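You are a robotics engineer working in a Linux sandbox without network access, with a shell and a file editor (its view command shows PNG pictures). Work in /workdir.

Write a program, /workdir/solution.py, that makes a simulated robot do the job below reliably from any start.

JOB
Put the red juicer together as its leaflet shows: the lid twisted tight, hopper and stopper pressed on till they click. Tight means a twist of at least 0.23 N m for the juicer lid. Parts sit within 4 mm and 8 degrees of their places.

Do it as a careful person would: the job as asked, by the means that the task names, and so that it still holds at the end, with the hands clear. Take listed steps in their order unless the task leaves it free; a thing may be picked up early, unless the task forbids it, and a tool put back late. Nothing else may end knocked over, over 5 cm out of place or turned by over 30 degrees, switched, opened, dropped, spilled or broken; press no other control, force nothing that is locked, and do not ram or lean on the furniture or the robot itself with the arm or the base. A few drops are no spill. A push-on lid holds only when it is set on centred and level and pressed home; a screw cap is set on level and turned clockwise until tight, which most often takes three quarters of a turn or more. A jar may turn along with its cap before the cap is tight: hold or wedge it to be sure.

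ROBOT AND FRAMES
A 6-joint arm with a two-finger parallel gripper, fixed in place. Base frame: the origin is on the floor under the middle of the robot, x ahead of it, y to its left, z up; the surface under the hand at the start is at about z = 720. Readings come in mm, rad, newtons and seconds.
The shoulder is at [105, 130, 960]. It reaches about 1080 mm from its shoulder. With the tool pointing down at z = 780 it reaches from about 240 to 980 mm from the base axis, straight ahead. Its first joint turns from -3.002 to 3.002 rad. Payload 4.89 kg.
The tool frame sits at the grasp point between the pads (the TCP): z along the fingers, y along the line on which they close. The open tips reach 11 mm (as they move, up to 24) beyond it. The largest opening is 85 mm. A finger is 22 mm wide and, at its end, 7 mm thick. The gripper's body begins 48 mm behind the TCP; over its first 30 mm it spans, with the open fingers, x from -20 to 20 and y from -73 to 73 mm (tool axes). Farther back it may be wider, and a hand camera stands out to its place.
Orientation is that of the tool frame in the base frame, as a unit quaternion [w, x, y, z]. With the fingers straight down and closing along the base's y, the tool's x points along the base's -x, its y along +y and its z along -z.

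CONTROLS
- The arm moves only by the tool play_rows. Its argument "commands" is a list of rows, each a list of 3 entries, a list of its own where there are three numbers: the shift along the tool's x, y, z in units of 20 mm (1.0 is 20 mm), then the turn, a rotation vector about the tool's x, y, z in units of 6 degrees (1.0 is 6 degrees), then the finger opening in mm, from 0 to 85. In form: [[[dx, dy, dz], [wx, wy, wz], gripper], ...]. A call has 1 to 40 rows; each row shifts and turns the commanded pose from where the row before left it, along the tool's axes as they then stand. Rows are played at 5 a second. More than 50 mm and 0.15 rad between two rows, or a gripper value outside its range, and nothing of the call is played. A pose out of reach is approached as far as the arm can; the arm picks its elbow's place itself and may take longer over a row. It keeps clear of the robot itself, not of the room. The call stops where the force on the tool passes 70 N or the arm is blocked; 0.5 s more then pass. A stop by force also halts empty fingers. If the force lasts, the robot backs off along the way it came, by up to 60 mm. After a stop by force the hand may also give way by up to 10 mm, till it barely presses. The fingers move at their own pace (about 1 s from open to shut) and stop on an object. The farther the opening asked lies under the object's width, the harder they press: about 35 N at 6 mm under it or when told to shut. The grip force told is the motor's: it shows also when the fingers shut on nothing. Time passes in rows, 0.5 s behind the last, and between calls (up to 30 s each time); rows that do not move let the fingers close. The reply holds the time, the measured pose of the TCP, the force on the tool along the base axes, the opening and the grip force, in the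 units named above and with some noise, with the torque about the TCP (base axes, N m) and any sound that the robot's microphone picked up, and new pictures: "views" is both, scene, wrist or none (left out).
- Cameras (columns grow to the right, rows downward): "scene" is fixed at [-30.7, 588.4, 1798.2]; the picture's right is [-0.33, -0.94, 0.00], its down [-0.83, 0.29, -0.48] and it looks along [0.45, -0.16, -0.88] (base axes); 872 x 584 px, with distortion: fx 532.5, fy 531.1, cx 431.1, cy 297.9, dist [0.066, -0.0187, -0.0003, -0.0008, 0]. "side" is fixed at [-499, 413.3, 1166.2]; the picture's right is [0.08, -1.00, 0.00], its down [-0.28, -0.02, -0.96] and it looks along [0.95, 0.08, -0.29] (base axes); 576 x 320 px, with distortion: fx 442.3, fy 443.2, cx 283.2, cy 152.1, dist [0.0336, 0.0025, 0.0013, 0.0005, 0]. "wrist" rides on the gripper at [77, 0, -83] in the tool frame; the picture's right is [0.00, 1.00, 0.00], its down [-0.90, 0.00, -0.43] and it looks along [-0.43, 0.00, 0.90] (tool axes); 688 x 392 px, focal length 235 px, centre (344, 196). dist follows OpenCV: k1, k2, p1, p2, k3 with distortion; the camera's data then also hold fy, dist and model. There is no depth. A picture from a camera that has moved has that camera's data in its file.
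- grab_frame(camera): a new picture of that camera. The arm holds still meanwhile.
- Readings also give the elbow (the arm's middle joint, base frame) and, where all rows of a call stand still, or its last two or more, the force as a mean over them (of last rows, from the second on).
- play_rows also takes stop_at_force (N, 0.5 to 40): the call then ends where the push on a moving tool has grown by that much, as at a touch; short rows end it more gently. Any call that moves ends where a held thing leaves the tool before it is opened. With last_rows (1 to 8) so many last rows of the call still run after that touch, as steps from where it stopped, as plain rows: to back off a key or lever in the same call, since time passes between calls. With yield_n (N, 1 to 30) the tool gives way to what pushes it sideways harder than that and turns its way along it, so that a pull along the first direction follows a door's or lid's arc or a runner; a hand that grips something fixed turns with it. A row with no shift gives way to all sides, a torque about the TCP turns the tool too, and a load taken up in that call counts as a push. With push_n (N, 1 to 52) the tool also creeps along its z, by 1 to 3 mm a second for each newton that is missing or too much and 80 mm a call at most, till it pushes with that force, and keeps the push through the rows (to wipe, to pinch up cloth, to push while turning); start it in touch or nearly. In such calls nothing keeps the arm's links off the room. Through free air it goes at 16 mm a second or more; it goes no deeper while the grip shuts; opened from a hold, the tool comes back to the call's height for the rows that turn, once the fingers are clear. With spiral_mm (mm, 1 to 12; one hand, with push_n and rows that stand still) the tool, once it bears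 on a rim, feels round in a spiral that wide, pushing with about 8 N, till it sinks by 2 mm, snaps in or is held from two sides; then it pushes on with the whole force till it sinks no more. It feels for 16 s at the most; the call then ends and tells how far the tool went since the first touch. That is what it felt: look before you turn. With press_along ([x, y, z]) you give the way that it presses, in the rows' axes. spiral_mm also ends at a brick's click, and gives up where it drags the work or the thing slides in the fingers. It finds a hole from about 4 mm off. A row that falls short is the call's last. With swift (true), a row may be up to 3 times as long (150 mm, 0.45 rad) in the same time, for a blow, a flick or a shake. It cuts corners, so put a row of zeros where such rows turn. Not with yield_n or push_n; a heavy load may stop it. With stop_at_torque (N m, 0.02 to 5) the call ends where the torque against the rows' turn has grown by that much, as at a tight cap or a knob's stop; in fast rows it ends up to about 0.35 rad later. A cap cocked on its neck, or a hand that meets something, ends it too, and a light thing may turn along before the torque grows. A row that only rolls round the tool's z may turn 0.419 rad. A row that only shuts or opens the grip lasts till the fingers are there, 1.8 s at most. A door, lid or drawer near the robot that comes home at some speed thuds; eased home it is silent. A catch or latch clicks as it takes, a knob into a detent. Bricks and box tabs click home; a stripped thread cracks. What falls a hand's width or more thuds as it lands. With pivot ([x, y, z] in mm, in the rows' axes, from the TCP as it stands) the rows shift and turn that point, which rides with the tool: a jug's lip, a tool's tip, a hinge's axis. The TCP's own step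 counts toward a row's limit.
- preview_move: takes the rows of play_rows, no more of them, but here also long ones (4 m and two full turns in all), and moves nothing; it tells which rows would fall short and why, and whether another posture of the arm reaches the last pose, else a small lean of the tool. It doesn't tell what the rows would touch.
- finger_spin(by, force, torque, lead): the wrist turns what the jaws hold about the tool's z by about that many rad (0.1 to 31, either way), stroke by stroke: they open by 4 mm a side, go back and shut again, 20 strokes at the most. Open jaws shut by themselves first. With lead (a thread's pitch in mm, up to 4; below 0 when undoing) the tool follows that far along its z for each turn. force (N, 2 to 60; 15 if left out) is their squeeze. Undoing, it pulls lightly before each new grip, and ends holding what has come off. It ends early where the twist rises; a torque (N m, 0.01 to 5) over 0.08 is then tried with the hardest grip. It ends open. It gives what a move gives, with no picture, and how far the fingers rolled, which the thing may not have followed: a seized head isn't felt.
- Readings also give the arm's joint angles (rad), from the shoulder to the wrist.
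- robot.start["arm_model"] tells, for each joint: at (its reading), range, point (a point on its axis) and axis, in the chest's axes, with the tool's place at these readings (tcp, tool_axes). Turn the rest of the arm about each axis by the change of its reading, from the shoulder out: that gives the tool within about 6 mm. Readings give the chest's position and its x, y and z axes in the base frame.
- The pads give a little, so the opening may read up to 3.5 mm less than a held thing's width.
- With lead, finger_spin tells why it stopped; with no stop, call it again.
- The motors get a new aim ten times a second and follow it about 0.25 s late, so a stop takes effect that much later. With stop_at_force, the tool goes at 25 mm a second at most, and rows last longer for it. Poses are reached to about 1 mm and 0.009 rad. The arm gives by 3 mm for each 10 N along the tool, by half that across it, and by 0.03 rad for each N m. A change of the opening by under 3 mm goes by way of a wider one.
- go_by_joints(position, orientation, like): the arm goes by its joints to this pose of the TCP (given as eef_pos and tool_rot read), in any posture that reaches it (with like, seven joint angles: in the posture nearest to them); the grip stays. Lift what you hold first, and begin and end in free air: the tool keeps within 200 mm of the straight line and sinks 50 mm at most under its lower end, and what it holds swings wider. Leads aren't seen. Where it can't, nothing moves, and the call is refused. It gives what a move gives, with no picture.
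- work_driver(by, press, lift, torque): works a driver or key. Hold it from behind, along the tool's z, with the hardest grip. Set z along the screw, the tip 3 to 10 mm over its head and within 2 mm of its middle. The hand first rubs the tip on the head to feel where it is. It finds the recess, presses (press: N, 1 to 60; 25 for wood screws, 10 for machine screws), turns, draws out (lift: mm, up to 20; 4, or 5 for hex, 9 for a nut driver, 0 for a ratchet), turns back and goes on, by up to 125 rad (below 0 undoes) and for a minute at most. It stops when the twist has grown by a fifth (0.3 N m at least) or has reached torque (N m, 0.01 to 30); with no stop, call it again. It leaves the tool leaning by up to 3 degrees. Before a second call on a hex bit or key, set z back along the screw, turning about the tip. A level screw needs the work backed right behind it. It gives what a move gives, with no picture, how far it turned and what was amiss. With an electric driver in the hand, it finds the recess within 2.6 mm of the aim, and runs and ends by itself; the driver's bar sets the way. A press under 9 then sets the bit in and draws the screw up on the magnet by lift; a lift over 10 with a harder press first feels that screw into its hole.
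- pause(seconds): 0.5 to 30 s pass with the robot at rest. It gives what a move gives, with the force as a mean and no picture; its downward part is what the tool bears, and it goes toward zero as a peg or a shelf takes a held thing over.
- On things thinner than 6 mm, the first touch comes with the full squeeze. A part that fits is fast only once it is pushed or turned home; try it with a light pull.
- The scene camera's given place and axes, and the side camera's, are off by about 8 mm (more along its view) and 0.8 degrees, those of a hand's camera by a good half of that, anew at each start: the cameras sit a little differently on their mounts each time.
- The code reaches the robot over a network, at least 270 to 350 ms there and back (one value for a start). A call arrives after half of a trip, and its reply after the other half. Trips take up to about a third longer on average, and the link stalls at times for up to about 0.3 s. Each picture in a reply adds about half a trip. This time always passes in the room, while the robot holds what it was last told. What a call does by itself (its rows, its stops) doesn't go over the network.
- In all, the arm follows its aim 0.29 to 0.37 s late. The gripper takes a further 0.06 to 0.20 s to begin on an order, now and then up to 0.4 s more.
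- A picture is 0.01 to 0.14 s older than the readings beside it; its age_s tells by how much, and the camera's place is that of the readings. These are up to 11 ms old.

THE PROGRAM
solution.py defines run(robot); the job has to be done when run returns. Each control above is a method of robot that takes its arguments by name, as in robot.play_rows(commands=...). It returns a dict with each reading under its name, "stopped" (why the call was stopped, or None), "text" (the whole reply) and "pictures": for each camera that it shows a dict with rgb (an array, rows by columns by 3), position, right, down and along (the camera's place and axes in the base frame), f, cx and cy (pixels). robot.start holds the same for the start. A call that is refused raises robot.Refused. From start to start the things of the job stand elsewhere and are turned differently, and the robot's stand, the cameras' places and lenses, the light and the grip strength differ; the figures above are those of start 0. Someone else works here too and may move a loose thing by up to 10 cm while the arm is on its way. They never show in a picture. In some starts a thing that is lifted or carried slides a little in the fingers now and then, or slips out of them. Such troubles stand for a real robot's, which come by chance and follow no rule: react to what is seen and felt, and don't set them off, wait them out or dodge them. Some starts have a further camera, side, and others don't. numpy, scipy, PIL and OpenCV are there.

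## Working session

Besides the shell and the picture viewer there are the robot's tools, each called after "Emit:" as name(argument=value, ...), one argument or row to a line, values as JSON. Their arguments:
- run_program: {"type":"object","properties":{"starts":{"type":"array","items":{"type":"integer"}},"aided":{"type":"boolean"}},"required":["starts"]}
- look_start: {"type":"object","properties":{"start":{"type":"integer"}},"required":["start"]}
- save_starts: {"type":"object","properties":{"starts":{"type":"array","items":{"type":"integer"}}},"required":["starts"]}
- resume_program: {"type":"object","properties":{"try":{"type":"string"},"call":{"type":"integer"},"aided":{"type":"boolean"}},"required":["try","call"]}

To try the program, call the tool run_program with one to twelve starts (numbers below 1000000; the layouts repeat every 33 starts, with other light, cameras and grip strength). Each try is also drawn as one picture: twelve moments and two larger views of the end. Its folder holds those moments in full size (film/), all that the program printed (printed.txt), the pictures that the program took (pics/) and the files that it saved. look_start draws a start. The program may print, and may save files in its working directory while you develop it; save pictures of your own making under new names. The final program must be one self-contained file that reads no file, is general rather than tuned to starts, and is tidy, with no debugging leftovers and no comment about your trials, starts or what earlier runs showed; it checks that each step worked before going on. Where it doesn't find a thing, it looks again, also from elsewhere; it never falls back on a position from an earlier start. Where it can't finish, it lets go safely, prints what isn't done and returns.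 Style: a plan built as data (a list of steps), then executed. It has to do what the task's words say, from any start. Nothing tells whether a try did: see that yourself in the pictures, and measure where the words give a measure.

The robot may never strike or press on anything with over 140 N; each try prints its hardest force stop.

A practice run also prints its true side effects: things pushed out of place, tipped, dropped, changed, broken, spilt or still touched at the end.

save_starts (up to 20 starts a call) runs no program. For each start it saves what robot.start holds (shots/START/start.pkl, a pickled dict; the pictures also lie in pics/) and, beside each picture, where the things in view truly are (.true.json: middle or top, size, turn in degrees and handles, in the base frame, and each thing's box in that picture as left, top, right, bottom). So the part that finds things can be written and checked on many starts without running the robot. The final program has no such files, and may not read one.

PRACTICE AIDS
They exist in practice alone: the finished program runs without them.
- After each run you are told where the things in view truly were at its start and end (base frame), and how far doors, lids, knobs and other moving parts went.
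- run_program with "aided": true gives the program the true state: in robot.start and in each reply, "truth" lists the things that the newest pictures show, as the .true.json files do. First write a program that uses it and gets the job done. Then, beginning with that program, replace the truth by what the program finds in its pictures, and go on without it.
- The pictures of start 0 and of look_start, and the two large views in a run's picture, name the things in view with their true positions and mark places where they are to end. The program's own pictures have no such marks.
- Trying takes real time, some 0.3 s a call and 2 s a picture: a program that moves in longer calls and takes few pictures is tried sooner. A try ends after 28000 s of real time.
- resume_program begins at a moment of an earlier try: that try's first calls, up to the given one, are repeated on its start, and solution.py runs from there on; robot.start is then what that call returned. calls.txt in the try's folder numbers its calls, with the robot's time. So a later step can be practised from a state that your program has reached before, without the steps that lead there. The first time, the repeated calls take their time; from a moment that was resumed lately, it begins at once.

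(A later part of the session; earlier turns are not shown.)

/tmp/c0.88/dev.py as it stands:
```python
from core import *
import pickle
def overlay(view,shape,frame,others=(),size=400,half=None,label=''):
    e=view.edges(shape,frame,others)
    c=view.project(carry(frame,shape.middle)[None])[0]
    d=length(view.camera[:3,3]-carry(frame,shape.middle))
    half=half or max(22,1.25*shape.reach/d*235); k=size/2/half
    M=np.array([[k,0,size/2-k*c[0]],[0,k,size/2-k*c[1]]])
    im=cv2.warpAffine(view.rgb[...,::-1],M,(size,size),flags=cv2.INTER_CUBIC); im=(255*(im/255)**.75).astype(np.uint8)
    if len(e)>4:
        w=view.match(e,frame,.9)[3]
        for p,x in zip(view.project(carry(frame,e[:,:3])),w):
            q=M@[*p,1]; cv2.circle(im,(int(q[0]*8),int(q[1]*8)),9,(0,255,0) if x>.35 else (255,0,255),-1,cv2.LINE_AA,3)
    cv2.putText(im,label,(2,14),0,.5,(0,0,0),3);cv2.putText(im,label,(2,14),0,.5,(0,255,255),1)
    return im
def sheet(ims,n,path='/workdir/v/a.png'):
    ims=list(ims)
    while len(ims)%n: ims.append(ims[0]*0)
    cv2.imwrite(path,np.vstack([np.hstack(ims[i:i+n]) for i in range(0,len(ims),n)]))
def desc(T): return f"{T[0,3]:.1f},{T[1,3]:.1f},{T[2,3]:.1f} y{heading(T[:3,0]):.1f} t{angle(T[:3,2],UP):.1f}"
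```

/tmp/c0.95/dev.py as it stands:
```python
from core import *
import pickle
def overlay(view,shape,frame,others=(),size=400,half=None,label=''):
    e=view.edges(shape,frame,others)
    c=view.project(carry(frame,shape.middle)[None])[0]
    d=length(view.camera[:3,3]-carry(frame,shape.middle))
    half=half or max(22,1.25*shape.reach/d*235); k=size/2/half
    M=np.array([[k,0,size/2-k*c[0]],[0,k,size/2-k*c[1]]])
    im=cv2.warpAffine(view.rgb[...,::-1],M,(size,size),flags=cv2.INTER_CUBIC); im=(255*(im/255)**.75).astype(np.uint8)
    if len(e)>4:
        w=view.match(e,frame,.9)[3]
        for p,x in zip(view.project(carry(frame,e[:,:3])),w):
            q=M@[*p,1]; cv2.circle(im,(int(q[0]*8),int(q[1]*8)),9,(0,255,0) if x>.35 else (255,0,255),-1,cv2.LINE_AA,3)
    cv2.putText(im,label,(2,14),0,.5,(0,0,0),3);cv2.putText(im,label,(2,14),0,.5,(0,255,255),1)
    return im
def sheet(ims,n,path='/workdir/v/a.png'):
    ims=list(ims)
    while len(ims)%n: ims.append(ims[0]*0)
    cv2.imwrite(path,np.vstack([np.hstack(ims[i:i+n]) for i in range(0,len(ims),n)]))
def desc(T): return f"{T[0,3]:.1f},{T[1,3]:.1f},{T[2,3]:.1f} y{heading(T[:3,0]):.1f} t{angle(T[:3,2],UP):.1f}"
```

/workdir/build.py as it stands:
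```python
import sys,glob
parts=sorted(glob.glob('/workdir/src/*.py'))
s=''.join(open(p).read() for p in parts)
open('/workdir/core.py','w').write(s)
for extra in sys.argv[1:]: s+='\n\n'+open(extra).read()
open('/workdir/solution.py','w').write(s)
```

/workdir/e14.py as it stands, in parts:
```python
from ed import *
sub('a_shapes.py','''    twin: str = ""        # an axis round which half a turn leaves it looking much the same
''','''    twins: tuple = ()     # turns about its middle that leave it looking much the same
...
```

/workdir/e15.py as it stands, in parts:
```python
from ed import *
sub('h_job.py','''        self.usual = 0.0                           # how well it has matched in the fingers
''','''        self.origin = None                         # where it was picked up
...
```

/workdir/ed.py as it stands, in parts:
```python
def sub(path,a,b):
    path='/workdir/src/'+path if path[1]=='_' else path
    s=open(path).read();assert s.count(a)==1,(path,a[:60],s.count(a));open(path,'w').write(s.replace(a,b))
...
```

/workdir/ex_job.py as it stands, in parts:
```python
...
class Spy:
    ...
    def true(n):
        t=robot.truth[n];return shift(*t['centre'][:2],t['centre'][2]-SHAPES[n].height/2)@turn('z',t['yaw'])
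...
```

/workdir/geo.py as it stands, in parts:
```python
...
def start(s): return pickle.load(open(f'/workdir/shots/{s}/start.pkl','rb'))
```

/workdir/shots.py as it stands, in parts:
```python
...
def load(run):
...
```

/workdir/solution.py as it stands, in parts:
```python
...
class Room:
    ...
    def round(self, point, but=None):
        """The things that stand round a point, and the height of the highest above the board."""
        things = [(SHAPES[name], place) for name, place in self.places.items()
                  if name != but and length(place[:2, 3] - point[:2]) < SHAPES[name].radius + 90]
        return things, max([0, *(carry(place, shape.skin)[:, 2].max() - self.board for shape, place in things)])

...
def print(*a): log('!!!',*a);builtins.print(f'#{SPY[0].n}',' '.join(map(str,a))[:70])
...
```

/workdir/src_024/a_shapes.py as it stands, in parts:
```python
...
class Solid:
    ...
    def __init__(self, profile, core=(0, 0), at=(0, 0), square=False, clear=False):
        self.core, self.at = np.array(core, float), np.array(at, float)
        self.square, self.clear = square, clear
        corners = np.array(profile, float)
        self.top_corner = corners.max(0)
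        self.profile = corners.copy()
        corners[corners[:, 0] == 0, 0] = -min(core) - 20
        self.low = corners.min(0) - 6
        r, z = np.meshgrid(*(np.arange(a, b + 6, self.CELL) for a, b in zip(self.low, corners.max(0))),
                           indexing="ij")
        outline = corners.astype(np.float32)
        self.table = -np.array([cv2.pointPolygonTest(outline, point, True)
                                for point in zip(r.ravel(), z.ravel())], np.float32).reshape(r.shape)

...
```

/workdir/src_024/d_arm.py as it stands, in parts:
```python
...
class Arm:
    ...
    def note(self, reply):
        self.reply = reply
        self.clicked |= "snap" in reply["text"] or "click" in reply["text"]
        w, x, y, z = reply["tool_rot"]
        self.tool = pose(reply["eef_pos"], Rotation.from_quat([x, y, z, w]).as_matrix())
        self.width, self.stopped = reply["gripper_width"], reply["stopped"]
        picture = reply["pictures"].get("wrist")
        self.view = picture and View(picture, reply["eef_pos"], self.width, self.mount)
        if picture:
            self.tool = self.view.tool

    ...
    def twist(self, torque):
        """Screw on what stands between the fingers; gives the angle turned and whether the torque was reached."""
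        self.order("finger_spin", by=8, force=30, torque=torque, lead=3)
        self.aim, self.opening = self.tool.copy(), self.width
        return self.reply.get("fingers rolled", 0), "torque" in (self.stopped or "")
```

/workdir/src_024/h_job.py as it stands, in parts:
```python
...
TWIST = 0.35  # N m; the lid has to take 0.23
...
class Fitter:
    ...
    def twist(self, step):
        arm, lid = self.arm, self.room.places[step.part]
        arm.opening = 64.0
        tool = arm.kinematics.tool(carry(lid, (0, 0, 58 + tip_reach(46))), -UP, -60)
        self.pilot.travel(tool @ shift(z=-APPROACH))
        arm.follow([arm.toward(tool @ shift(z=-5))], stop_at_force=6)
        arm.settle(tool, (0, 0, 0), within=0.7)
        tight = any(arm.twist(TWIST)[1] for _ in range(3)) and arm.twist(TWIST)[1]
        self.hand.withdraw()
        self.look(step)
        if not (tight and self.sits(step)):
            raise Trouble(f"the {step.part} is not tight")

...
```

```bash
cd /workdir && cat > /tmp/e_final.py <<'EOF'
from ed import sub
sub('a_shapes.py',"        self.top_corner = corners.max(0)\n","")
sub('d_arm.py',"        self.reply = reply\n","")
sub('d_arm.py','''"""Screw on what stands between the fingers; gives the angle turned and whether the torque was reached."""''','''"""Screw on what stands between the fingers; gives whether the torque was reached."""''')
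sub('d_arm.py','''return self.reply.get("fingers rolled", 0), "torque" in (self.stopped or "")''','''return "torque" in (self.stopped or "")''')
sub('h_job.py',"tight = any(arm.twist(TWIST)[1] for _ in range(3)) and arm.twist(TWIST)[1]","tight = any(arm.twist(TWIST) for _ in range(3)) and arm.twist(TWIST)")
EOF
PYTHONPATH=. python3 /tmp/e_final.py && python3 build.py && python3 -c "import ast;ast.parse(open('solution.py').read())" && diff -r src src_024; wc -l solution.py; grep -n "open(\|pickle\|import " solution.py
python3 - <<'EOF'
import pickle,glob,json,collections
c=collections.Counter()
for p in sorted(glob.glob('/workdir/shots/*/start.pkl')):
    s=pickle.load(open(p,'rb'))
    c[(round(s['chest position'][2]),round(s['eef_pos'][2]/10)*10)]+=1
print(c)
z=collections.Counter()
for p in glob.glob('/workdir/shots/*/pics/*scene*.true.json'):
    t=json.load(open(p))
    things=t if isinstance(t,list) else t.get('things',t)
    for th in (things if isinstance(things,list) else things.values()):
        if isinstance(th,dict) and 'base' in th.get('name',''):
            z[(th['name'],round((th.get('middle') or th.get('top'))[2]))]+=1
print(z)
EOF
```

```text
diff -r src/a_shapes.py src_024/a_shapes.py
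92a93
>         self.top_corner = corners.max(0)
diff -r src/d_arm.py src_024/d_arm.py
99a100
>         self.reply = reply
168c169
<         """Screw on what stands between the fingers; gives whether the torque was reached."""
---
>         """Screw on what stands between the fingers; gives the angle turned and whether the torque was reached."""
171c172
<         return "torque" in (self.stopped or "")
---
>         return self.reply.get("fingers rolled", 0), "torque" in (self.stopped or "")
diff -r src/h_job.py src_024/h_job.py
337c337
<         tight = any(arm.twist(TWIST) for _ in range(3)) and arm.twist(TWIST)
---
>         tight = any(arm.twist(TWIST)[1] for _ in range(3)) and arm.twist(TWIST)[1]
1795 solution.py
10:from dataclasses import dataclass, replace
11:from itertools import islice
13:import cv2
14:import numpy as np
15:from scipy.ndimage import maximum_filter
16:from scipy.spatial.transform import Rotation
Counter({(960, 1050): 7, (960, 1140): 4, (960, 1080): 4, (960, 1100): 4, (960, 1110): 3, (960, 1120): 3, (960, 1130): 3, (960, 1070): 3, (960, 1090): 3, (960, 1060): 3, (960, 1040): 2, (960, 1150): 1})Traceback (most recent call last):
  File "<stdin>", line 13, in <module>
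TypeError: 'NoneType' object is not subscriptable
```

```bash
cd /workdir && ls shots/3 shots/3/pics | head -30; python3 - <<'EOF'
import glob,json
p=sorted(glob.glob('/workdir/shots/3/pics/*scene*.true.json'))[0]
print(open(p).read()[:1200])
EOF
```

```text
shots/3:
pics
start.pkl

shots/3/pics:
000_scene.json
000_scene.png
000_scene.true.json
000_side.json
000_side.png
000_side.true.json
000_wrist.json
000_wrist.png
000_wrist.true.json
{"time_s": 0.0, "things": [{"name": "juice jug", "centre": [689.0, 594.0, 768.0], "size": [84.0, 58.0, 88.0], "yaw": -22.0, "tilt": 6, "foot_top_z": [720.0, 817.0], "box": [494, 266, 559, 340]}, {"name": "pulp cup", "centre": [645.0, 168.0, 772.0], "size": [84.0, 58.0, 88.0], "yaw": -116.0, "tilt": 0, "foot_top_z": [728.0, 816.0], "box": [394, 452, 474, 562]}, {"name": "froth sieve", "centre": [501.0, 228.0, 736.0], "size": [84.0, 58.0, 22.0], "yaw": -108.0, "tilt": 8, "foot_top_z": [719.0, 754.0], "box": [302, 426, 377, 496]}, {"name": "juicer bowl", "centre": [329.0, 807.0, 762.0], "size": [220.0, 118.0, 68.0], "yaw": -45.0, "tilt": 0, "foot_top_z": [728.0, 796.0], "box": [331, 183, 393, 242]}, {"name": "hub seal", "centre": [424.0, 399.0, 733.0], "size": [38.0, 36.0, 10.0], "yaw": -121.0, "tilt": 0, "foot_top_z": [728.0, 737.0], "box": [321, 358, 347, 379]}, {"name": "wiper frame", "centre": [83.0, 824.0, 754.0], "size": [107.0, 107.0, 53.0], "yaw": 41.0, "tilt": 0, "foot_top_z": [728.0, 781.0], "box": [225, 171, 282, 219]}, {"name": "strainer cone", "centre": [738.0, 405.0, 765.0], "size": [108.0, 108.0, 75.0], "yaw": -45.0, "tilt": 0, "foot_top_z": [728.0, 803.0], "box": [502,
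```

Emit:
run_program(
  starts=[161,162,163,164,165,166,167,168,169,170,171,172],
)

```text
start 161: the program ran to its end; ended at 293 s after 69 calls; force stops 0; side effects: none; picture: runs/025_start161/film.png
truly, at the start (base frame, mm): juice jug middle [718.0, 121.0, 772.0], turned -33.0 degrees; pulp cup middle [942.0, 211.0, 770.0], turned -51.0 degrees; froth sieve middle [499.0, 138.0, 731.0], turned 61.0 degrees; juicer bowl middle [364.0, 771.0, 762.0], turned -45.0 degrees; hub seal middle [416.0, 298.0, 725.0], turned 99.0 degrees; wiper frame middle [146.0, 751.0, 754.0], turned -93.0 degrees; strainer cone middle [716.0, 325.0, 765.0], turned 136.0 degrees; juicer auger middle [273.0, 452.0, 758.0], turned -107.0 degrees; food pusher middle [326.0, 304.0, 764.0], turned 134.0 degrees; juicer lid middle [265.0, 623.0, 770.0], turned -54.0 degrees; feed hopper middle [802.0, 483.0, 742.0], turned -118.0 degrees; drip stopper middle [605.0, 269.0, 739.0], turned -172.0 degrees; packing ring middle [511.0, 342.0, 733.0], turned 135.0 degrees
truly, at the end (base frame, mm): juice jug middle [718.0, 121.0, 772.0], turned -33.0 degrees; pulp cup middle [703.0, 520.0, 757.0], turned -31.0 degrees; froth sieve middle [499.0, 138.0, 731.0], turned 61.0 degrees; juicer bowl middle [364.0, 771.0, 762.0], turned -45.0 degrees; hub seal middle [416.0, 298.0, 725.0], turned 99.0 degrees; wiper frame middle [146.0, 751.0, 754.0], turned -93.0 degrees; strainer cone middle [716.0, 325.0, 765.0], turned 136.0 degrees; juicer auger middle [273.0, 452.0, 758.0], turned -107.0 degrees; food pusher middle [326.0, 304.0, 764.0], turned 134.0 degrees; juicer lid middle [265.0, 623.0, 770.0], turned -54.0 degrees; feed hopper middle [802.0, 483.0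, 742.0], turned -118.0 degrees; drip stopper middle [605.0, 269.0, 739.0], turned -172.0 degrees
the arm was stopped on its way (stopped in row 22: the held thing left the tool; the commanded pose is now the measured one)
the pulp cup is no longer where it was
the fingers met something on their way to the pulp cup
the fingers met something on their way to the pulp cup
the fingers met something on their way to the pulp cup
the fingers met something on their way to the pulp cup
the fingers met something on their way to the pulp cup
Giving up: the fingers met something on their way to the pulp cup.
Not done: pulp cup, juice jug, froth sieve, bowl, hub seal, wiper frame, strainer, auger, lid, hopper, pusher, stopper

start 162: the program ran to its end; ended at 883 s after 244 calls; force stops 0; side effects: none; picture: runs/025_start162/film.png
truly, at the start (base frame, mm): juice jug middle [788.0, 262.0, 772.0], turned 162.0 degrees; pulp cup middle [718.0, 177.0, 772.0], turned 9.0 degrees; froth sieve middle [845.0, 470.0, 737.0], turned -116.0 degrees; juicer bowl middle [435.0, 771.0, 762.0], turned -45.0 degrees; hub seal middle [425.0, 303.0, 725.0], turned -33.0 degrees; wiper frame middle [175.0, 747.0, 754.0], turned -38.0 degrees; strainer cone middle [945.0, 384.0, 763.0], turned -47.0 degrees; juicer auger middle [537.0, 397.0, 762.0], turned -60.0 degrees; food pusher middle [291.0, 433.0, 764.0], turned -75.0 degrees; juicer lid middle [345.0, 635.0, 770.0], turned -45.0 degrees; feed hopper middle [962.0, 187.0, 750.0], turned 168.0 degrees; drip stopper middle [658.0, 631.0, 739.0], turned -76.0 degrees; juicer base middle [607.0, 508.0, 815.0], turned -45.0 degrees; oak board middle [575.0, 490.0, 724.0], turned -45.0 degrees; packing ring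 middle [582.0, 342.0, 733.0], turned 135.0 degrees
truly, at the end (base frame, mm): juice jug middle [688.0, 428.0, 782.0], turned 135.0 degrees; pulp cup middle [526.0, 589.0, 782.0], turned -45.0 degrees; froth sieve middle [688.0, 426.0, 825.0], turned -45.0 degrees; juicer bowl middle [608.0, 507.0, 897.0], turned -44.0 degrees; hub seal middle [607.0, 508.0, 873.0], turned -34.0 degrees; wiper frame middle [606.0, 508.0, 894.0], turned -55.0 degrees; strainer cone middle [607.0, 509.0, 905.0], turned -45.0 degrees; juicer auger middle [607.0, 508.0, 912.0], turned -54.0 degrees; food pusher middle [607.0, 509.0, 1003.0], turned -59.0 degrees; juicer lid middle [607.0, 508.0, 961.0], turned -135.0 degrees; feed hopper middle [607.0, 508.0, 1012.0], turned -177.0 degrees; drip stopper middle [675.0, 441.0, 886.0], turned -35.0 degrees
The juicer is put together.

start 163: the program ran to its end; ended at 788 s after 218 calls; force stops 0; side effects: none; picture: runs/025_start163/film.png
truly, at the start (base frame, mm): juice jug middle [823.0, -333.0, 772.0], turned -101.0 degrees; pulp cup middle [761.0, -516.0, 772.0], turned 140.0 degrees; froth sieve middle [564.0, -143.0, 736.0], turned -66.0 degrees; juicer bowl middle [853.0, 238.0, 762.0], turned -90.0 degrees; hub seal middle [550.0, -301.0, 725.0], turned -178.0 degrees; wiper frame middle [673.0, 381.0, 754.0], turned -156.0 degrees; strainer cone middle [955.0, -186.0, 762.0], turned -3.0 degrees; juicer auger middle [912.0, -48.0, 762.0], turned -85.0 degrees; food pusher middle [643.0, -287.0, 772.0], turned 173.0 degrees; juicer lid middle [616.0, 212.0, 770.0], turned 24.0 degrees; feed hopper middle [912.0, -563.0, 746.0], turned 70.0 degrees; drip stopper middle [647.0, -418.0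, 739.0], turned 74.0 degrees; packing ring middle [653.0, -170.0, 733.0], turned 90.0 degrees; juicer base middle [788.0, -70.0, 815.0], turned -90.0 degrees; oak board middle [753.0, -60.0, 724.0], turned -90.0 degrees
truly, at the end (base frame, mm): juice jug middle [787.0, -184.0, 782.0], turned 90.0 degrees; pulp cup middle [787.0, 44.0, 782.0], turned 90.0 degrees; froth sieve middle [787.0, -185.0, 825.0], turned -89.0 degrees; juicer bowl middle [788.0, -71.0, 897.0], turned -89.0 degrees; hub seal middle [788.0, -70.0, 873.0], turned 92.0 degrees; wiper frame middle [788.0, -71.0, 894.0], turned -155.0 degrees; strainer cone middle [788.0, -70.0, 905.0], turned -2.0 degrees; juicer auger middle [788.0, -70.0, 912.0], turned -85.0 degrees; food pusher middle [788.0, -70.0, 1003.0], turned 173.0 degrees; juicer lid middle [788.0, -69.0, 961.0], turned -66.0 degrees; feed hopper middle [788.0, -69.0, 1012.0], turned 70.0 degrees; drip stopper middle [789.0, -165.0, 886.0], turned 165.0 degrees
the hub seal is no longer where it was
The juicer is put together.

start 164: the program ran to its end; ended at 829 s after 239 calls; force stops 0; side effects: none; picture: runs/025_start164/film.png
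truly, at the start (base frame, mm): juice jug middle [845.0, 132.0, 772.0], turned -140.0 degrees; pulp cup middle [877.0, 486.0, 772.0], turned -140.0 degrees; froth sieve middle [502.0, 421.0, 739.0], turned 36.0 degrees; juicer bowl middle [506.0, 771.0, 762.0], turned -45.0 degrees; hub seal middle [595.0, 207.0, 725.0], turned 165.0 degrees; wiper frame middle [235.0, 801.0, 752.0], turned 119.0 degrees; strainer cone middle [808.0, 252.0, 765.0], turned -57.0 degrees; juicer auger middle [443.0, 496.0, 762.0], turned -144.0 degrees; food pusher middle [779.0, 675.0, 741.0], turned -23.0 degrees; juicer lid middle [416.0, 635.0, 770.0], turned -45.0 degrees; feed hopper middle [1086.0, 299.0, 748.0], turned -34.0 degrees; drip stopper middle [714.0, 214.0, 739.0], turned -119.0 degrees; packing ring middle [653.0, 342.0, 733.0], turned 135.0 degrees
truly, at the end (base frame, mm): juice jug middle [759.0, 426.0, 782.0], turned 135.0 degrees; pulp cup middle [597.0, 590.0, 782.0], turned 135.0 degrees; froth sieve middle [760.0, 426.0, 825.0], turned -45.0 degrees; juicer bowl middle [678.0, 507.0, 897.0], turned -44.0 degrees; hub seal middle [676.0, 509.0, 873.0], turned 165.0 degrees; wiper frame middle [678.0, 509.0, 894.0], turned 117.0 degrees; strainer cone middle [677.0, 509.0, 905.0], turned -39.0 degrees; juicer auger middle [677.0, 508.0, 912.0], turned -157.0 degrees; food pusher middle [676.0, 509.0, 1003.0], turned -29.0 degrees; juicer lid middle [677.0, 509.0, 961.0], turned -133.0 degrees; feed hopper middle [677.0, 509.0, 1012.0], turned -33.0 degrees; drip stopper middle [746.0, 442.0, 886.0], turned -29.0 degrees
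The juicer is put together.

start 165: the program ran to its end; ended at 764 s after 211 calls; force stops 0; side effects: none; picture: runs/025_start165/film.png
truly, at the start (base frame, mm): juice jug middle [598.0, 168.0, 772.0], turned 120.0 degrees; pulp cup middle [664.0, 32.0, 772.0], turned -67.0 degrees; froth sieve middle [409.0, 267.0, 738.0], turned 20.0 degrees; juicer bowl middle [400.0, 665.0, 762.0], turned -45.0 degrees; hub seal middle [762.0, 366.0, 733.0], turned 41.0 degrees; wiper frame middle [165.0, 616.0, 754.0], turned -132.0 degrees; strainer cone middle [877.0, 317.0, 762.0], turned 128.0 degrees; juicer auger middle [470.0, 181.0, 758.0], turned 127.0 degrees; food pusher middle [368.0, 359.0, 772.0], turned -3.0 degrees; juicer lid middle [293.0, 500.0, 770.0], turned 73.0 degrees; feed hopper middle [999.0, 165.0, 747.0], turned 130.0 degrees; drip stopper middle [780.0, 69.0, 739.0], turned 14.0 degrees; packing ring middle [547.0, 235.0, 733.0], turned 135.0 degrees
truly, at the end (base frame, mm): juice jug middle [653.0, 321.0, 782.0], turned -45.0 degrees; pulp cup middle [490.0, 483.0, 782.0], turned 136.0 degrees; froth sieve middle [653.0, 322.0, 825.0], turned -45.0 degrees; juicer bowl middle [573.0, 400.0, 897.0], turned -44.0 degrees; wiper frame middle [573.0, 400.0, 894.0], turned -131.0 degrees; strainer cone middle [572.0, 401.0, 905.0], turned 128.0 degrees; juicer auger middle [571.0, 401.0, 912.0], turned 128.0 degrees; food pusher middle [571.0, 401.0, 1003.0], turned -3.0 degrees; juicer lid middle [572.0, 401.0, 961.0], turned -16.0 degrees; feed hopper middle [572.0, 401.0, 1012.0], turned 130.0 degrees; drip stopper middle [640.0, 334.0, 886.0], turned 119.0 degrees
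The juicer is put together.

start 166: the program ran to its end; ended at 800 s after 222 calls; force stops 0; side effects: none; picture: runs/025_start166/film.png
truly, at the start (base frame, mm): juice jug middle [610.0, 198.0, 770.0], turned -168.0 degrees; pulp cup middle [800.0, 293.0, 772.0], turned -137.0 degrees; froth sieve middle [384.0, 419.0, 736.0], turned -129.0 degrees; juicer bowl middle [344.0, 841.0, 762.0], turned 140.0 degrees; hub seal middle [700.0, 591.0, 733.0], turned -9.0 degrees; wiper frame middle [92.0, 803.0, 754.0], turned -23.0 degrees; strainer cone middle [721.0, 390.0, 765.0], turned 161.0 degrees; juicer auger middle [275.0, 532.0, 759.0], turned -91.0 degrees; food pusher middle [437.0, 283.0, 764.0], turned -8.0 degrees; juicer lid middle [243.0, 691.0, 770.0], turned 140.0 degrees; feed hopper middle [948.0, 371.0, 747.0], turned -115.0 degrees; drip stopper middle [525.0, 733.0, 739.0], turned 32.0 degrees; juicer base middle [536.0, 578.0, 815.0], turned -45.0 degrees; packing ring middle [511.0, 412.0, 733.0], turned 135.0 degrees; oak board middle [504.0, 561.0, 724.0], turned -45.0 degrees
truly, at the end (base frame, mm): juice jug middle [616.0, 496.0, 782.0], turned 135.0 degrees; pulp cup middle [454.0, 660.0, 782.0], turned 135.0 degrees; froth sieve middle [615.0, 497.0, 825.0], turned 135.0 degrees; juicer bowl middle [537.0, 577.0, 897.0], turned -46.0 degrees; hub seal middle [536.0, 578.0, 873.0], turned -11.0 degrees; wiper frame middle [537.0, 577.0, 894.0], turned -25.0 degrees; strainer cone middle [536.0, 578.0, 905.0], turned 162.0 degrees; juicer auger middle [536.0, 578.0, 912.0], turned -93.0 degrees; food pusher middle [536.0, 578.0, 1003.0], turned -8.0 degrees; juicer lid middle [536.0, 578.0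, 961.0], turned 49.0 degrees; feed hopper middle [536.0, 578.0, 1012.0], turned -117.0 degrees; drip stopper middle [603.0, 509.0, 886.0], turned 166.0 degrees
The juicer is put together.

start 167: the program ran to its end; ended at 852 s after 237 calls; force stops 0; side effects: none; picture: runs/025_start167/film.png
truly, at the start (base frame, mm): juice jug middle [720.0, 228.0, 772.0], turned 126.0 degrees; pulp cup middle [543.0, 303.0, 772.0], turned -59.0 degrees; froth sieve middle [339.0, 298.0, 731.0], turned 80.0 degrees; juicer bowl middle [329.0, 807.0, 762.0], turned -45.0 degrees; hub seal middle [495.0, 208.0, 725.0], turned 120.0 degrees; wiper frame middle [97.0, 865.0, 753.0], turned -112.0 degrees; strainer cone middle [745.0, 526.0, 762.0], turned 115.0 degrees; juicer auger middle [244.0, 399.0, 754.0], turned 144.0 degrees; food pusher middle [705.0, 600.0, 742.0], turned 148.0 degrees; juicer lid middle [191.0, 621.0, 770.0], turned -77.0 degrees; feed hopper middle [840.0, 276.0, 750.0], turned -112.0 degrees; drip stopper middle [756.0, 400.0, 739.0], turned 42.0 degrees
truly, at the end (base frame, mm): juice jug middle [581.0, 463.0, 782.0], turned -45.0 degrees; pulp cup middle [419.0, 624.0, 782.0], turned 135.0 degrees; froth sieve middle [582.0, 462.0, 825.0], turned -45.0 degrees; juicer bowl middle [502.0, 542.0, 897.0], turned -45.0 degrees; hub seal middle [500.0, 543.0, 873.0], turned 124.0 degrees; wiper frame middle [501.0, 543.0, 894.0], turned -157.0 degrees; strainer cone middle [501.0, 542.0, 905.0], turned 116.0 degrees; juicer auger middle [500.0, 543.0, 912.0], turned 142.0 degrees; food pusher middle [501.0, 543.0, 1003.0], turned 171.0 degrees; juicer lid middle [501.0, 543.0, 962.0], turned -164.0 degrees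; feed hopper middle [501.0, 543.0, 1012.0], turned -98.0 degrees; drip stopper middle [569.0, 476.0, 886.0], turned 132.0 degrees
truly, parts that move: brown box front bottom flap turns from 90 (shut) to 0 (open) degrees: 0 at the start, 0 to 0 on the way, 0 at the end
the arm was stopped on its way (stopped in row 11: the held thing left the tool; the commanded pose is now the measured one)
The juicer is put together.

start 168: the program ran to its end; ended at 734 s after 208 calls; force stops 0; side effects: none; picture: runs/025_start168/film.png
truly, at the start (base frame, mm): juice jug middle [689.0, 594.0, 768.0], turned -22.0 degrees; pulp cup middle [645.0, 168.0, 772.0], turned -116.0 degrees; froth sieve middle [501.0, 228.0, 736.0], turned -108.0 degrees; juicer bowl middle [329.0, 807.0, 762.0], turned -45.0 degrees; hub seal middle [424.0, 399.0, 733.0], turned -121.0 degrees; wiper frame middle [83.0, 824.0, 754.0], turned 41.0 degrees; strainer cone middle [738.0, 405.0, 765.0], turned -45.0 degrees; juicer auger middle [589.0, 665.0, 759.0], turned 63.0 degrees; food pusher middle [148.0, 478.0, 764.0], turned 132.0 degrees; juicer lid middle [251.0, 664.0, 770.0], turned 53.0 degrees; feed hopper middle [890.0, 316.0, 750.0], turned -69.0 degrees; drip stopper middle [600.0, 361.0, 739.0], turned 50.0 degrees
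truly, at the end (base frame, mm): juice jug middle [582.0, 462.0, 782.0], turned 135.0 degrees; pulp cup middle [419.0, 625.0, 782.0], turned 134.0 degrees; froth sieve middle [582.0, 462.0, 825.0], turned -45.0 degrees; juicer bowl middle [502.0, 541.0, 897.0], turned -45.0 degrees; hub seal middle [500.0, 543.0, 873.0], turned -122.0 degrees; wiper frame middle [501.0, 543.0, 894.0], turned 41.0 degrees; strainer cone middle [500.0, 543.0, 905.0], turned -42.0 degrees; juicer auger middle [501.0, 543.0, 912.0], turned 66.0 degrees; food pusher middle [500.0, 542.0, 1003.0], turned 132.0 degrees; juicer lid middle [500.0, 543.0, 962.0], turned -36.0 degrees; feed hopper middle [500.0, 543.0, 1012.0], turned -70.0 degrees; drip stopper middle [568.0, 475.0, 886.0], turned 95.0 degrees
The juicer is put together.

start 169: the program ran to its end; ended at 763 s after 216 calls; force stops 0; side effects: none; picture: runs/025_start169/film.png
truly, at the start (base frame, mm): juice jug middle [833.0, -135.0, 771.0], turned -34.0 degrees; pulp cup middle [597.0, -479.0, 772.0], turned 170.0 degrees; froth sieve middle [668.0, -333.0, 739.0], turned -73.0 degrees; juicer bowl middle [753.0, 238.0, 762.0], turned -90.0 degrees; hub seal middle [437.0, -11.0, 725.0], turned -71.0 degrees; wiper frame middle [600.0, 378.0, 754.0], turned 83.0 degrees; strainer cone middle [844.0, -330.0, 762.0], turned 145.0 degrees; juicer auger middle [438.0, -158.0, 754.0], turned -28.0 degrees; food pusher middle [525.0, -355.0, 772.0], turned -163.0 degrees; juicer lid middle [507.0, 191.0, 770.0], turned -11.0 degrees; feed hopper middle [808.0, -538.0, 748.0], turned -21.0 degrees; drip stopper middle [563.0, 31.0, 739.0], turned -40.0 degrees; juicer base middle [688.0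, -70.0, 815.0], turned -90.0 degrees; packing ring middle [553.0, -170.0, 733.0], turned 90.0 degrees; oak board middle [653.0, -60.0, 724.0], turned -90.0 degrees
truly, at the end (base frame, mm): juice jug middle [688.0, -185.0, 782.0], turned -90.0 degrees; pulp cup middle [688.0, 46.0, 782.0], turned 89.0 degrees; froth sieve middle [689.0, -185.0, 825.0], turned -90.0 degrees; juicer bowl middle [688.0, -72.0, 897.0], turned -90.0 degrees; hub seal middle [687.0, -70.0, 873.0], turned -71.0 degrees; wiper frame middle [688.0, -72.0, 894.0], turned 82.0 degrees; strainer cone middle [687.0, -70.0, 905.0], turned 147.0 degrees; juicer auger middle [688.0, -70.0, 912.0], turned -28.0 degrees; food pusher middle [687.0, -70.0, 1003.0], turned -162.0 degrees; juicer lid middle [688.0, -70.0, 961.0], turned -100.0 degrees; feed hopper middle [688.0, -70.0, 1012.0], turned -21.0 degrees; drip stopper middle [688.0, -166.0, 886.0], turned 35.0 degrees; juicer base middle [688.0, -70.0, 815.0], turned -90.0 degrees; packing ring middle [553.0, -170.0, 733.0], turned 90.0 degrees; oak board middle [653.0, -60.0, 724.0], turned -90.0 degrees
The juicer is put together.

start 170: the program ran to its end; ended at 855 s after 239 calls; force stops 0; side effects: none; picture: runs/025_start170/film.png
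truly, at the start (base frame, mm): juice jug middle [613.0, 278.0, 772.0], turned -155.0 degrees; pulp cup middle [723.0, 236.0, 772.0], turned -64.0 degrees; froth sieve middle [723.0, 571.0, 739.0], turned 57.0 degrees; juicer bowl middle [329.0, 878.0, 762.0], turned -45.0 degrees; hub seal middle [201.0, 604.0, 729.0], turned -35.0 degrees; wiper frame middle [77.0, 933.0, 752.0], turned 22.0 degrees; strainer cone middle [677.0, 433.0, 765.0], turned -115.0 degrees; juicer auger middle [343.0, 469.0, 760.0], turned -139.0 degrees; food pusher middle [418.0, 338.0, 741.0], turned 131.0 degrees; juicer lid middle [163.0, 729.0, 770.0], turned -117.0 degrees; feed hopper middle [906.0, 405.0, 749.0], turned 63.0 degrees; drip stopper middle [359.0, 568.0, 739.0], turned 83.0 degrees
truly, at the end (base frame, mm): juice jug middle [582.0, 531.0, 782.0], turned 135.0 degrees; pulp cup middle [420.0, 695.0, 782.0], turned 136.0 degrees; froth sieve middle [583.0, 531.0, 825.0], turned -45.0 degrees; juicer bowl middle [502.0, 612.0, 897.0], turned -44.0 degrees; hub seal middle [501.0, 613.0, 873.0], turned -35.0 degrees; wiper frame middle [501.0, 612.0, 894.0], turned 24.0 degrees; strainer cone middle [500.0, 613.0, 905.0], turned -116.0 degrees; juicer auger middle [500.0, 614.0, 912.0], turned -155.0 degrees; food pusher middle [500.0, 614.0, 1003.0], turned -121.0 degrees; juicer lid middle [500.0, 614.0, 962.0], turned 157.0 degrees; feed hopper middle [500.0, 614.0, 1012.0], turned 63.0 degrees; drip stopper middle [569.0, 547.0, 886.0], turned 144.0 degrees
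truly, parts that move: brown box left bottom flap turns from 90 (shut) to 0 (open) degrees: 0 at the start, 0 to 0 on the way, 0 at the end; brown box back bottom flap turns from 90 (shut) to 0 (open) degrees: 0 at the start, 0 to 0 on the way, 0 at the end
the pusher sits badly in the fingers
The juicer is put together.

start 171: the program ran to its end; ended at 941 s after 258 calls; force stops 0; side effects: none; picture: runs/025_start171/film.png
truly, at the start (base frame, mm): juice jug middle [822.0, 474.0, 772.0], turned -134.0 degrees; pulp cup middle [914.0, 86.0, 772.0], turned -122.0 degrees; froth sieve middle [750.0, 89.0, 739.0], turned 163.0 degrees; juicer bowl middle [470.0, 736.0, 762.0], turned -45.0 degrees; hub seal middle [510.0, 184.0, 725.0], turned -90.0 degrees; wiper frame middle [255.0, 728.0, 754.0], turned -55.0 degrees; strainer cone middle [964.0, 356.0, 764.0], turned -100.0 degrees; juicer auger middle [518.0, 282.0, 759.0], turned 14.0 degrees; food pusher middle [511.0, 436.0, 772.0], turned -54.0 degrees; juicer lid middle [346.0, 516.0, 770.0], turned 68.0 degrees; feed hopper middle [1063.0, 219.0, 748.0], turned -2.0 degrees; drip stopper middle [446.0, 351.0, 731.0], turned -29.0 degrees
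truly, at the end (base frame, mm): juice jug middle [723.0, 391.0, 782.0], turned -45.0 degrees; pulp cup middle [560.0, 555.0, 782.0], turned 135.0 degrees; froth sieve middle [724.0, 391.0, 825.0], turned -45.0 degrees; juicer bowl middle [644.0, 471.0, 897.0], turned -44.0 degrees; hub seal middle [642.0, 472.0, 873.0], turned -79.0 degrees; wiper frame middle [642.0, 473.0, 894.0], turned -58.0 degrees; strainer cone middle [641.0, 471.0, 905.0], turned -102.0 degrees; juicer auger middle [642.0, 472.0, 912.0], turned 16.0 degrees; food pusher middle [643.0, 472.0, 1003.0], turned 52.0 degrees; juicer lid middle [642.0, 472.0, 961.0], turned -20.0 degrees; feed hopper middle [642.0, 472.0, 1012.0], turned -4.0 degrees; drip stopper middle [711.0, 405.0, 886.0], turned 47.0 degrees
truly, parts that move: brown box front bottom flap turns from 90 (shut) to 0 (open) degrees: 0 at the start, 0 to 0 on the way, 0 at the end
the pulp cup has slipped out
the arm was stopped on its way (stopped in row 17: the held thing left the tool; the commanded pose is now the measured one)
the arm was stopped on its way (stopped in row 8: the held thing left the tool; the commanded pose is now the measured one)
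The juicer is put together.

start 172: the program ran to its end; ended at 860 s after 240 calls; force stops 0; side effects: none; picture: runs/025_start172/film.png
truly, at the start (base frame, mm): juice jug middle [431.0, 300.0, 770.0], turned -152.0 degrees; pulp cup middle [582.0, 158.0, 771.0], turned -141.0 degrees; froth sieve middle [519.0, 242.0, 739.0], turned -76.0 degrees; juicer bowl middle [329.0, 807.0, 762.0], turned -45.0 degrees; hub seal middle [312.0, 665.0, 733.0], turned -97.0 degrees; wiper frame middle [118.0, 805.0, 754.0], turned 128.0 degrees; strainer cone middle [766.0, 426.0, 765.0], turned 21.0 degrees; juicer auger middle [287.0, 357.0, 754.0], turned -127.0 degrees; food pusher middle [614.0, 586.0, 772.0], turned 120.0 degrees; juicer lid middle [158.0, 592.0, 770.0], turned -12.0 degrees; feed hopper middle [851.0, 191.0, 747.0], turned -26.0 degrees; drip stopper middle [240.0, 503.0, 731.0], turned 126.0 degrees
truly, at the end (base frame, mm): juice jug middle [583.0, 462.0, 782.0], turned 135.0 degrees; pulp cup middle [419.0, 625.0, 782.0], turned 135.0 degrees; froth sieve middle [582.0, 463.0, 825.0], turned 135.0 degrees; juicer bowl middle [502.0, 542.0, 897.0], turned -44.0 degrees; hub seal middle [500.0, 543.0, 873.0], turned -142.0 degrees; wiper frame middle [500.0, 544.0, 894.0], turned 132.0 degrees; strainer cone middle [502.0, 543.0, 905.0], turned 23.0 degrees; juicer auger middle [501.0, 543.0, 912.0], turned -154.0 degrees; food pusher middle [500.0, 543.0, 1003.0], turned 149.0 degrees; juicer lid middle [501.0, 543.0, 961.0], turned -100.0 degrees; feed hopper middle [501.0, 543.0, 1012.0], turned 4.0 degrees; drip stopper middle [570.0, 476.0, 886.0], turned 172.0 degrees
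the hub seal is no longer where it was
there is no clear way for the hand
The juicer is put together.
```

View /workdir/runs/025_start161/film.png

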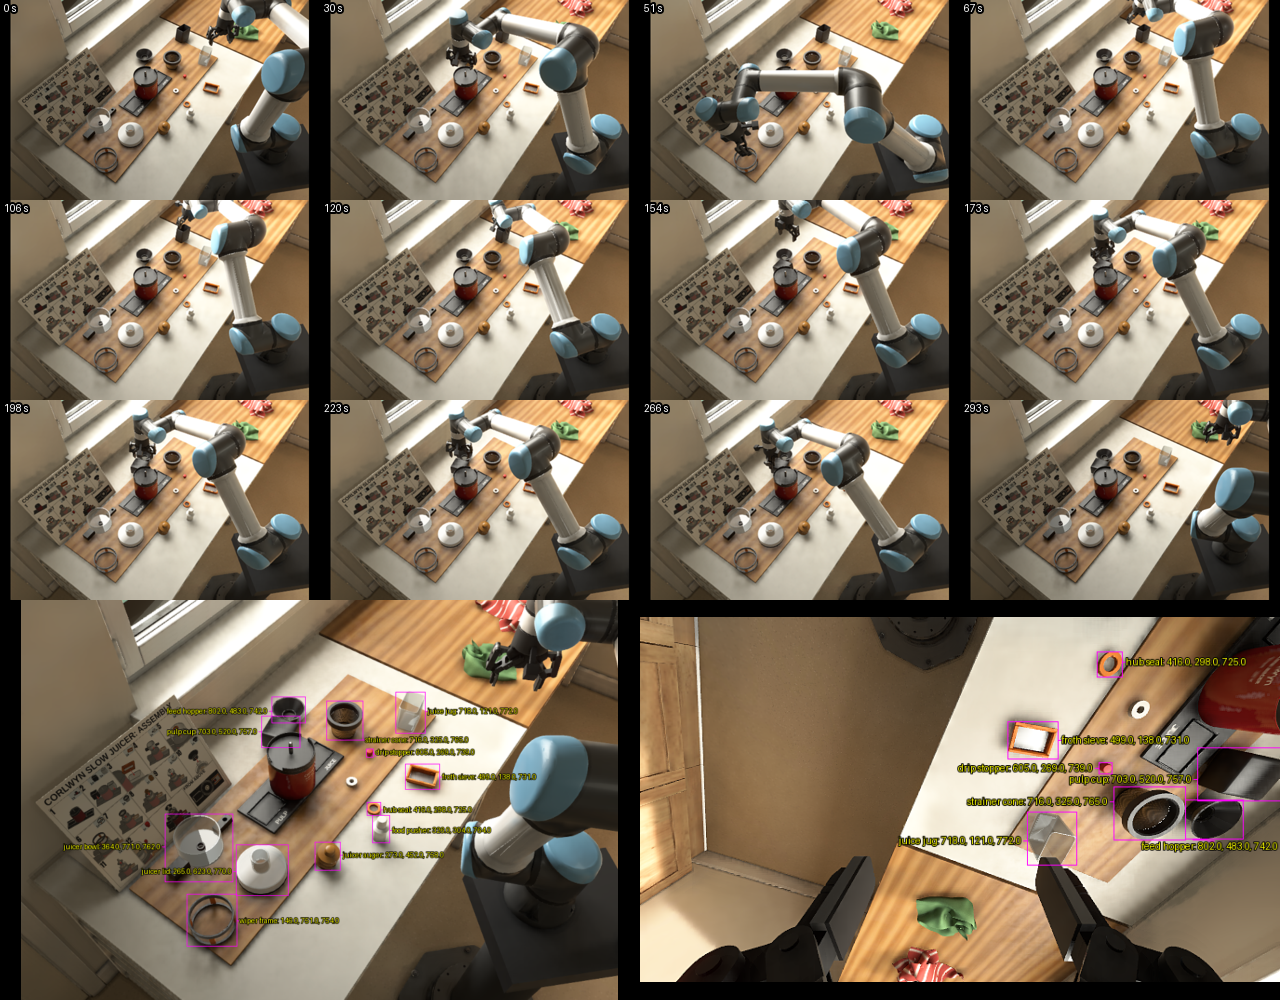

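```bash
cd /workdir && cp -r src src_025 && cp solution.py /workdir/v/solution_025.py; cat runs/025_start161/calls.txt | cut -c1-220; ls runs/025_start161/pics | tr '\n' ' '; cat shots.py
```

```text
1 1.7 s play_rows
2 14.6 s play_rows
3 29.3 s play_rows
4 33.0 s play_rows
5 35.6 s play_rows
6 39.5 s play_rows
7 43.0 s play_rows
8 50.4 s play_rows
9 53.4 s play_rows
10 56.4 s play_rows
11 59.5 s play_rows
12 66.3 s play_rows
13 69.2 s play_rows
14 72.2 s play_rows
15 75.2 s play_rows
16 105.2 s play_rows
17 107.8 s play_rows
18 113.2 s play_rows
19 116.0 s play_rows
20 117.6 s play_rows
21 120.3 s play_rows
22 121.9 s play_rows
23 127.9 s play_rows
24 130.9 s play_rows
25 132.9 s play_rows
26 137.6 s play_rows
27 153.3 s play_rows
28 159.0 s play_rows
29 162.2 s play_rows
30 166.6 s play_rows
31 168.6 s play_rows
32 172.9 s play_rows
33 180.7 s play_rows
34 183.7 s play_rows
35 185.3 s play_rows
36 189.6 s play_rows
37 193.2 s play_rows
38 197.5 s play_rows
39 202.2 s play_rows
40 206.6 s play_rows
41 209.5 s play_rows
42 211.6 s play_rows
43 213.0 s play_rows
44 216.1 s play_rows
45 217.8 s play_rows
46 222.2 s play_rows
47 227.1 s play_rows
48 229.2 s play_rows
49 230.6 s play_rows
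50 233.7 s play_rows
51 236.0 s play_rows
52 240.4 s play_rows
53 245.3 s play_rows
54 247.4 s play_rows
55 248.8 s play_rows
56 251.9 s play_rows
57 254.3 s play_rows
58 258.6 s play_rows
59 263.6 s play_rows
60 265.5 s play_rows
61 266.9 s play_rows
62 270.0 s play_rows
63 271.7 s play_rows
64 276.0 s play_rows
65 280.9 s play_rows
66 283.0 s play_rows
67 284.4 s play_rows
68 287.5 s play_rows
69 293.0 s play_rows
000_scene.json 000_scene.png 000_side.json 000_side.png 000_wrist.json 000_wrist.png 001_wrist.json 001_wrist.png 002_wrist.json 002_wrist.png 004_wrist.json 004_wrist.png 006_wrist.json 006_wrist.png 007_wrist.json 007_wrist.png 009_wrist.json 009_wrist.png 010_wrist.json 010_wrist.png 012_wrist.json 012_wrist.png 014_wrist.json 014_wrist.png 015_wrist.json 015_wrist.png 017_wrist.json 017_wrist.png 018_wrist.json 018_wrist.png 020_wrist.json 020_wrist.png 021_wrist.json 021_wrist.png 023_wrist.json 023_wrist.png 024_wrist.json 024_wrist.png 026_wrist.json 026_wrist.png 027_wrist.json 027_wrist.png 030_wrist.json 030_wrist.png 033_wrist.json 033_wrist.png 034_wrist.json 034_wrist.png 037_wrist.json 037_wrist.png 038_wrist.json 038_wrist.png 040_wrist.json 040_wrist.png 042_wrist.json 042_wrist.png 043_wrist.json 043_wrist.png 045_wrist.json 045_wrist.png 046_wrist.json 046_wrist.png 047_wrist.json 047_wrist.png 049_wrist.json 049_wrist.png 052_wrist.json 052_wrist.png 054_wrist.json 054_wrist.png 055_wrist.json 055_wrist.png 057_wrist.json 057_wrist.png 058_wrist.json 058_wrist.png 059_wrist.json 059_wrist.png 062_wrist.json 062_wrist.png 064_wrist.json 064_wrist.png 065_wrist.json 065_wrist.png 067_wrist.json 067_wrist.png 069_wrist.json 069_wrist.png 071_wrist.json 071_wrist.png 073_wrist.json 073_wrist.png 074_wrist.json 074_wrist.png 076_wrist.json 076_wrist.png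 079_wrist.json 079_wrist.png 080_wrist.json 080_wrist.png 081_wrist.json 081_wrist.png 084_wrist.json 084_wrist.png 086_wrist.json 086_wrist.png 087_wrist.json 087_wrist.png 088_wrist.json 088_wrist.png 091_wrist.json 091_wrist.png """shots.py run 'name[:tag],...' size cols [from to]"""
from dev import *
import sys
def load(run):
    S,ALL,mount,places=pickle.load(open(f'/workdir/runs/{run}/shots.pkl','rb'))
    if not ALL:
        f=open(f'/workdir/runs/{run}/views.pkl','rb')
        while True:
            try: n,x=pickle.load(f);ALL[n]=x
            except EOFError: break
    def view(n):
        png,tool,op=ALL[n];A=tool[:3,:3]@LENS_AXES
        v=View(dict(rgb=cv2.imdecode(png,1),right=A[:,0],down=A[:,1],along=A[:,2],f=FOCAL(run),cx=344,cy=196),tool[:3,3],op,mount);v.n=n
        return v
    return S,ALL,view,mount,places
def FOCAL(run):
    import glob,json
    return json.load(open(sorted(glob.glob(f'/workdir/runs/{run}/pics/*wrist.json'))[0]))['f']
if __name__=='__main__':
    S,ALL,view,mount,places=load(sys.argv[1]);ims=[]
    lo,hi=map(int,sys.argv[5:7]) if len(sys.argv)>5 else (0,9999)
    for tag,n,name,F,others in S:
        if lo<=n<=hi and any(k=='all' or k==name or k==f'{name}:{tag}' for k in sys.argv[2].split(',')):
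            ims.append(overlay(view(n),SHAPES[name],F,[(SHAPES[k],p) for k,p in others],size=int(sys.argv[3]),label=f'{name} {tag}{n}'))
    sheet(ims,int(sys.argv[4]))
```

```bash
cd /workdir && python3 build.py dbg.py
```

```text
(no output)
```

Emit:
run_program(
  starts=[161],
)

```text
start 161: the program ran to its end; ended at 796 s after 221 calls; force stops 0; side effects: none; picture: runs/026_start161/film.png
truly, at the start (base frame, mm): juice jug middle [718.0, 121.0, 772.0], turned -33.0 degrees; pulp cup middle [942.0, 211.0, 770.0], turned -51.0 degrees; froth sieve middle [499.0, 138.0, 731.0], turned 61.0 degrees; juicer bowl middle [364.0, 771.0, 762.0], turned -45.0 degrees; hub seal middle [416.0, 298.0, 725.0], turned 99.0 degrees; wiper frame middle [146.0, 751.0, 754.0], turned -93.0 degrees; strainer cone middle [716.0, 325.0, 765.0], turned 136.0 degrees; juicer auger middle [273.0, 452.0, 758.0], turned -107.0 degrees; food pusher middle [326.0, 304.0, 764.0], turned 134.0 degrees; juicer lid middle [265.0, 623.0, 770.0], turned -54.0 degrees; feed hopper middle [802.0, 483.0, 742.0], turned -118.0 degrees; drip stopper middle [605.0, 269.0, 739.0], turned -172.0 degrees; packing ring middle [511.0, 342.0, 733.0], turned 135.0 degrees
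truly, at the end (base frame, mm): juice jug middle [617.0, 426.0, 782.0], turned -45.0 degrees; pulp cup middle [454.0, 590.0, 782.0], turned -45.0 degrees; froth sieve middle [616.0, 427.0, 825.0], turned -45.0 degrees; juicer bowl middle [537.0, 506.0, 897.0], turned -46.0 degrees; hub seal middle [536.0, 508.0, 873.0], turned 101.0 degrees; wiper frame middle [535.0, 507.0, 894.0], turned -91.0 degrees; strainer cone middle [537.0, 508.0, 905.0], turned 135.0 degrees; juicer auger middle [536.0, 507.0, 912.0], turned -107.0 degrees; food pusher middle [536.0, 507.0, 1003.0], turned 135.0 degrees; juicer lid middle [536.0, 507.0, 961.0], turned -145.0 degrees; feed hopper middle [536.0, 507.0, 1012.0], turned -117.0 degrees; drip stopper middle [603.0, 439.0, 886.0], turned -98.0 degrees
#61 the bowl is no longer where it was
#221 The juicer is put together.
```

Emit:
resume_program(
  try="025_start161",
  call=27,
)

```text
start 161: the program ran to its end; ended at 975 s after 224 calls; force stops 0; side effects: none; picture: runs/027_start161/film.png
truly, at the start (base frame, mm): juice jug middle [718.0, 121.0, 772.0], turned -33.0 degrees; pulp cup middle [942.0, 211.0, 770.0], turned -51.0 degrees; froth sieve middle [499.0, 138.0, 731.0], turned 61.0 degrees; juicer bowl middle [364.0, 771.0, 762.0], turned -45.0 degrees; hub seal middle [416.0, 298.0, 725.0], turned 99.0 degrees; wiper frame middle [146.0, 751.0, 754.0], turned -93.0 degrees; strainer cone middle [716.0, 325.0, 765.0], turned 136.0 degrees; juicer auger middle [273.0, 452.0, 758.0], turned -107.0 degrees; food pusher middle [326.0, 304.0, 764.0], turned 134.0 degrees; juicer lid middle [265.0, 623.0, 770.0], turned -54.0 degrees; feed hopper middle [802.0, 483.0, 742.0],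 turned -118.0 degrees; drip stopper middle [605.0, 269.0, 739.0], turned -172.0 degrees; packing ring middle [511.0, 342.0, 733.0], turned 135.0 degrees
truly, at the end (base frame, mm): juice jug middle [616.0, 426.0, 782.0], turned -45.0 degrees; pulp cup middle [455.0, 589.0, 782.0], turned 135.0 degrees; froth sieve middle [617.0, 426.0, 825.0], turned 135.0 degrees; juicer bowl middle [538.0, 506.0, 897.0], turned -46.0 degrees; hub seal middle [536.0, 507.0, 873.0], turned 101.0 degrees; wiper frame middle [537.0, 507.0, 894.0], turned -142.0 degrees; strainer cone middle [537.0, 508.0, 905.0], turned 134.0 degrees; juicer auger middle [536.0, 508.0, 912.0], turned -111.0 degrees; food pusher middle [537.0, 507.0, 1003.0], turned 134.0 degrees; juicer lid middle [536.0, 507.0, 961.0], turned -143.0 degrees; feed hopper middle [536.0, 507.0, 1012.0], turned -116.0 degrees; drip stopper middle [603.0, 439.0, 886.0], turned -83.0 degrees
#40 the arm was stopped on its way (stopped in row 19: the held thing left
#101 the wiper frame has slipped out
#224 The juicer is put together.
```

```bash
cd /workdir && python3 - <<'EOF'
from PIL import Image
ns=['037','038','042','043','045','046','047','049','052','054','055','057']
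ims=[Image.open(f'runs/025_start161/pics/{n}_wrist.png').resize((516,294)) for n in ns]
W=Image.new('RGB',(516*3,294*4))
for i,m in enumerate(ims): W.paste(m,((i%3)*516,(i//3)*294))
W.save('v/s161.png')
EOF
```

```text
(no output)
```

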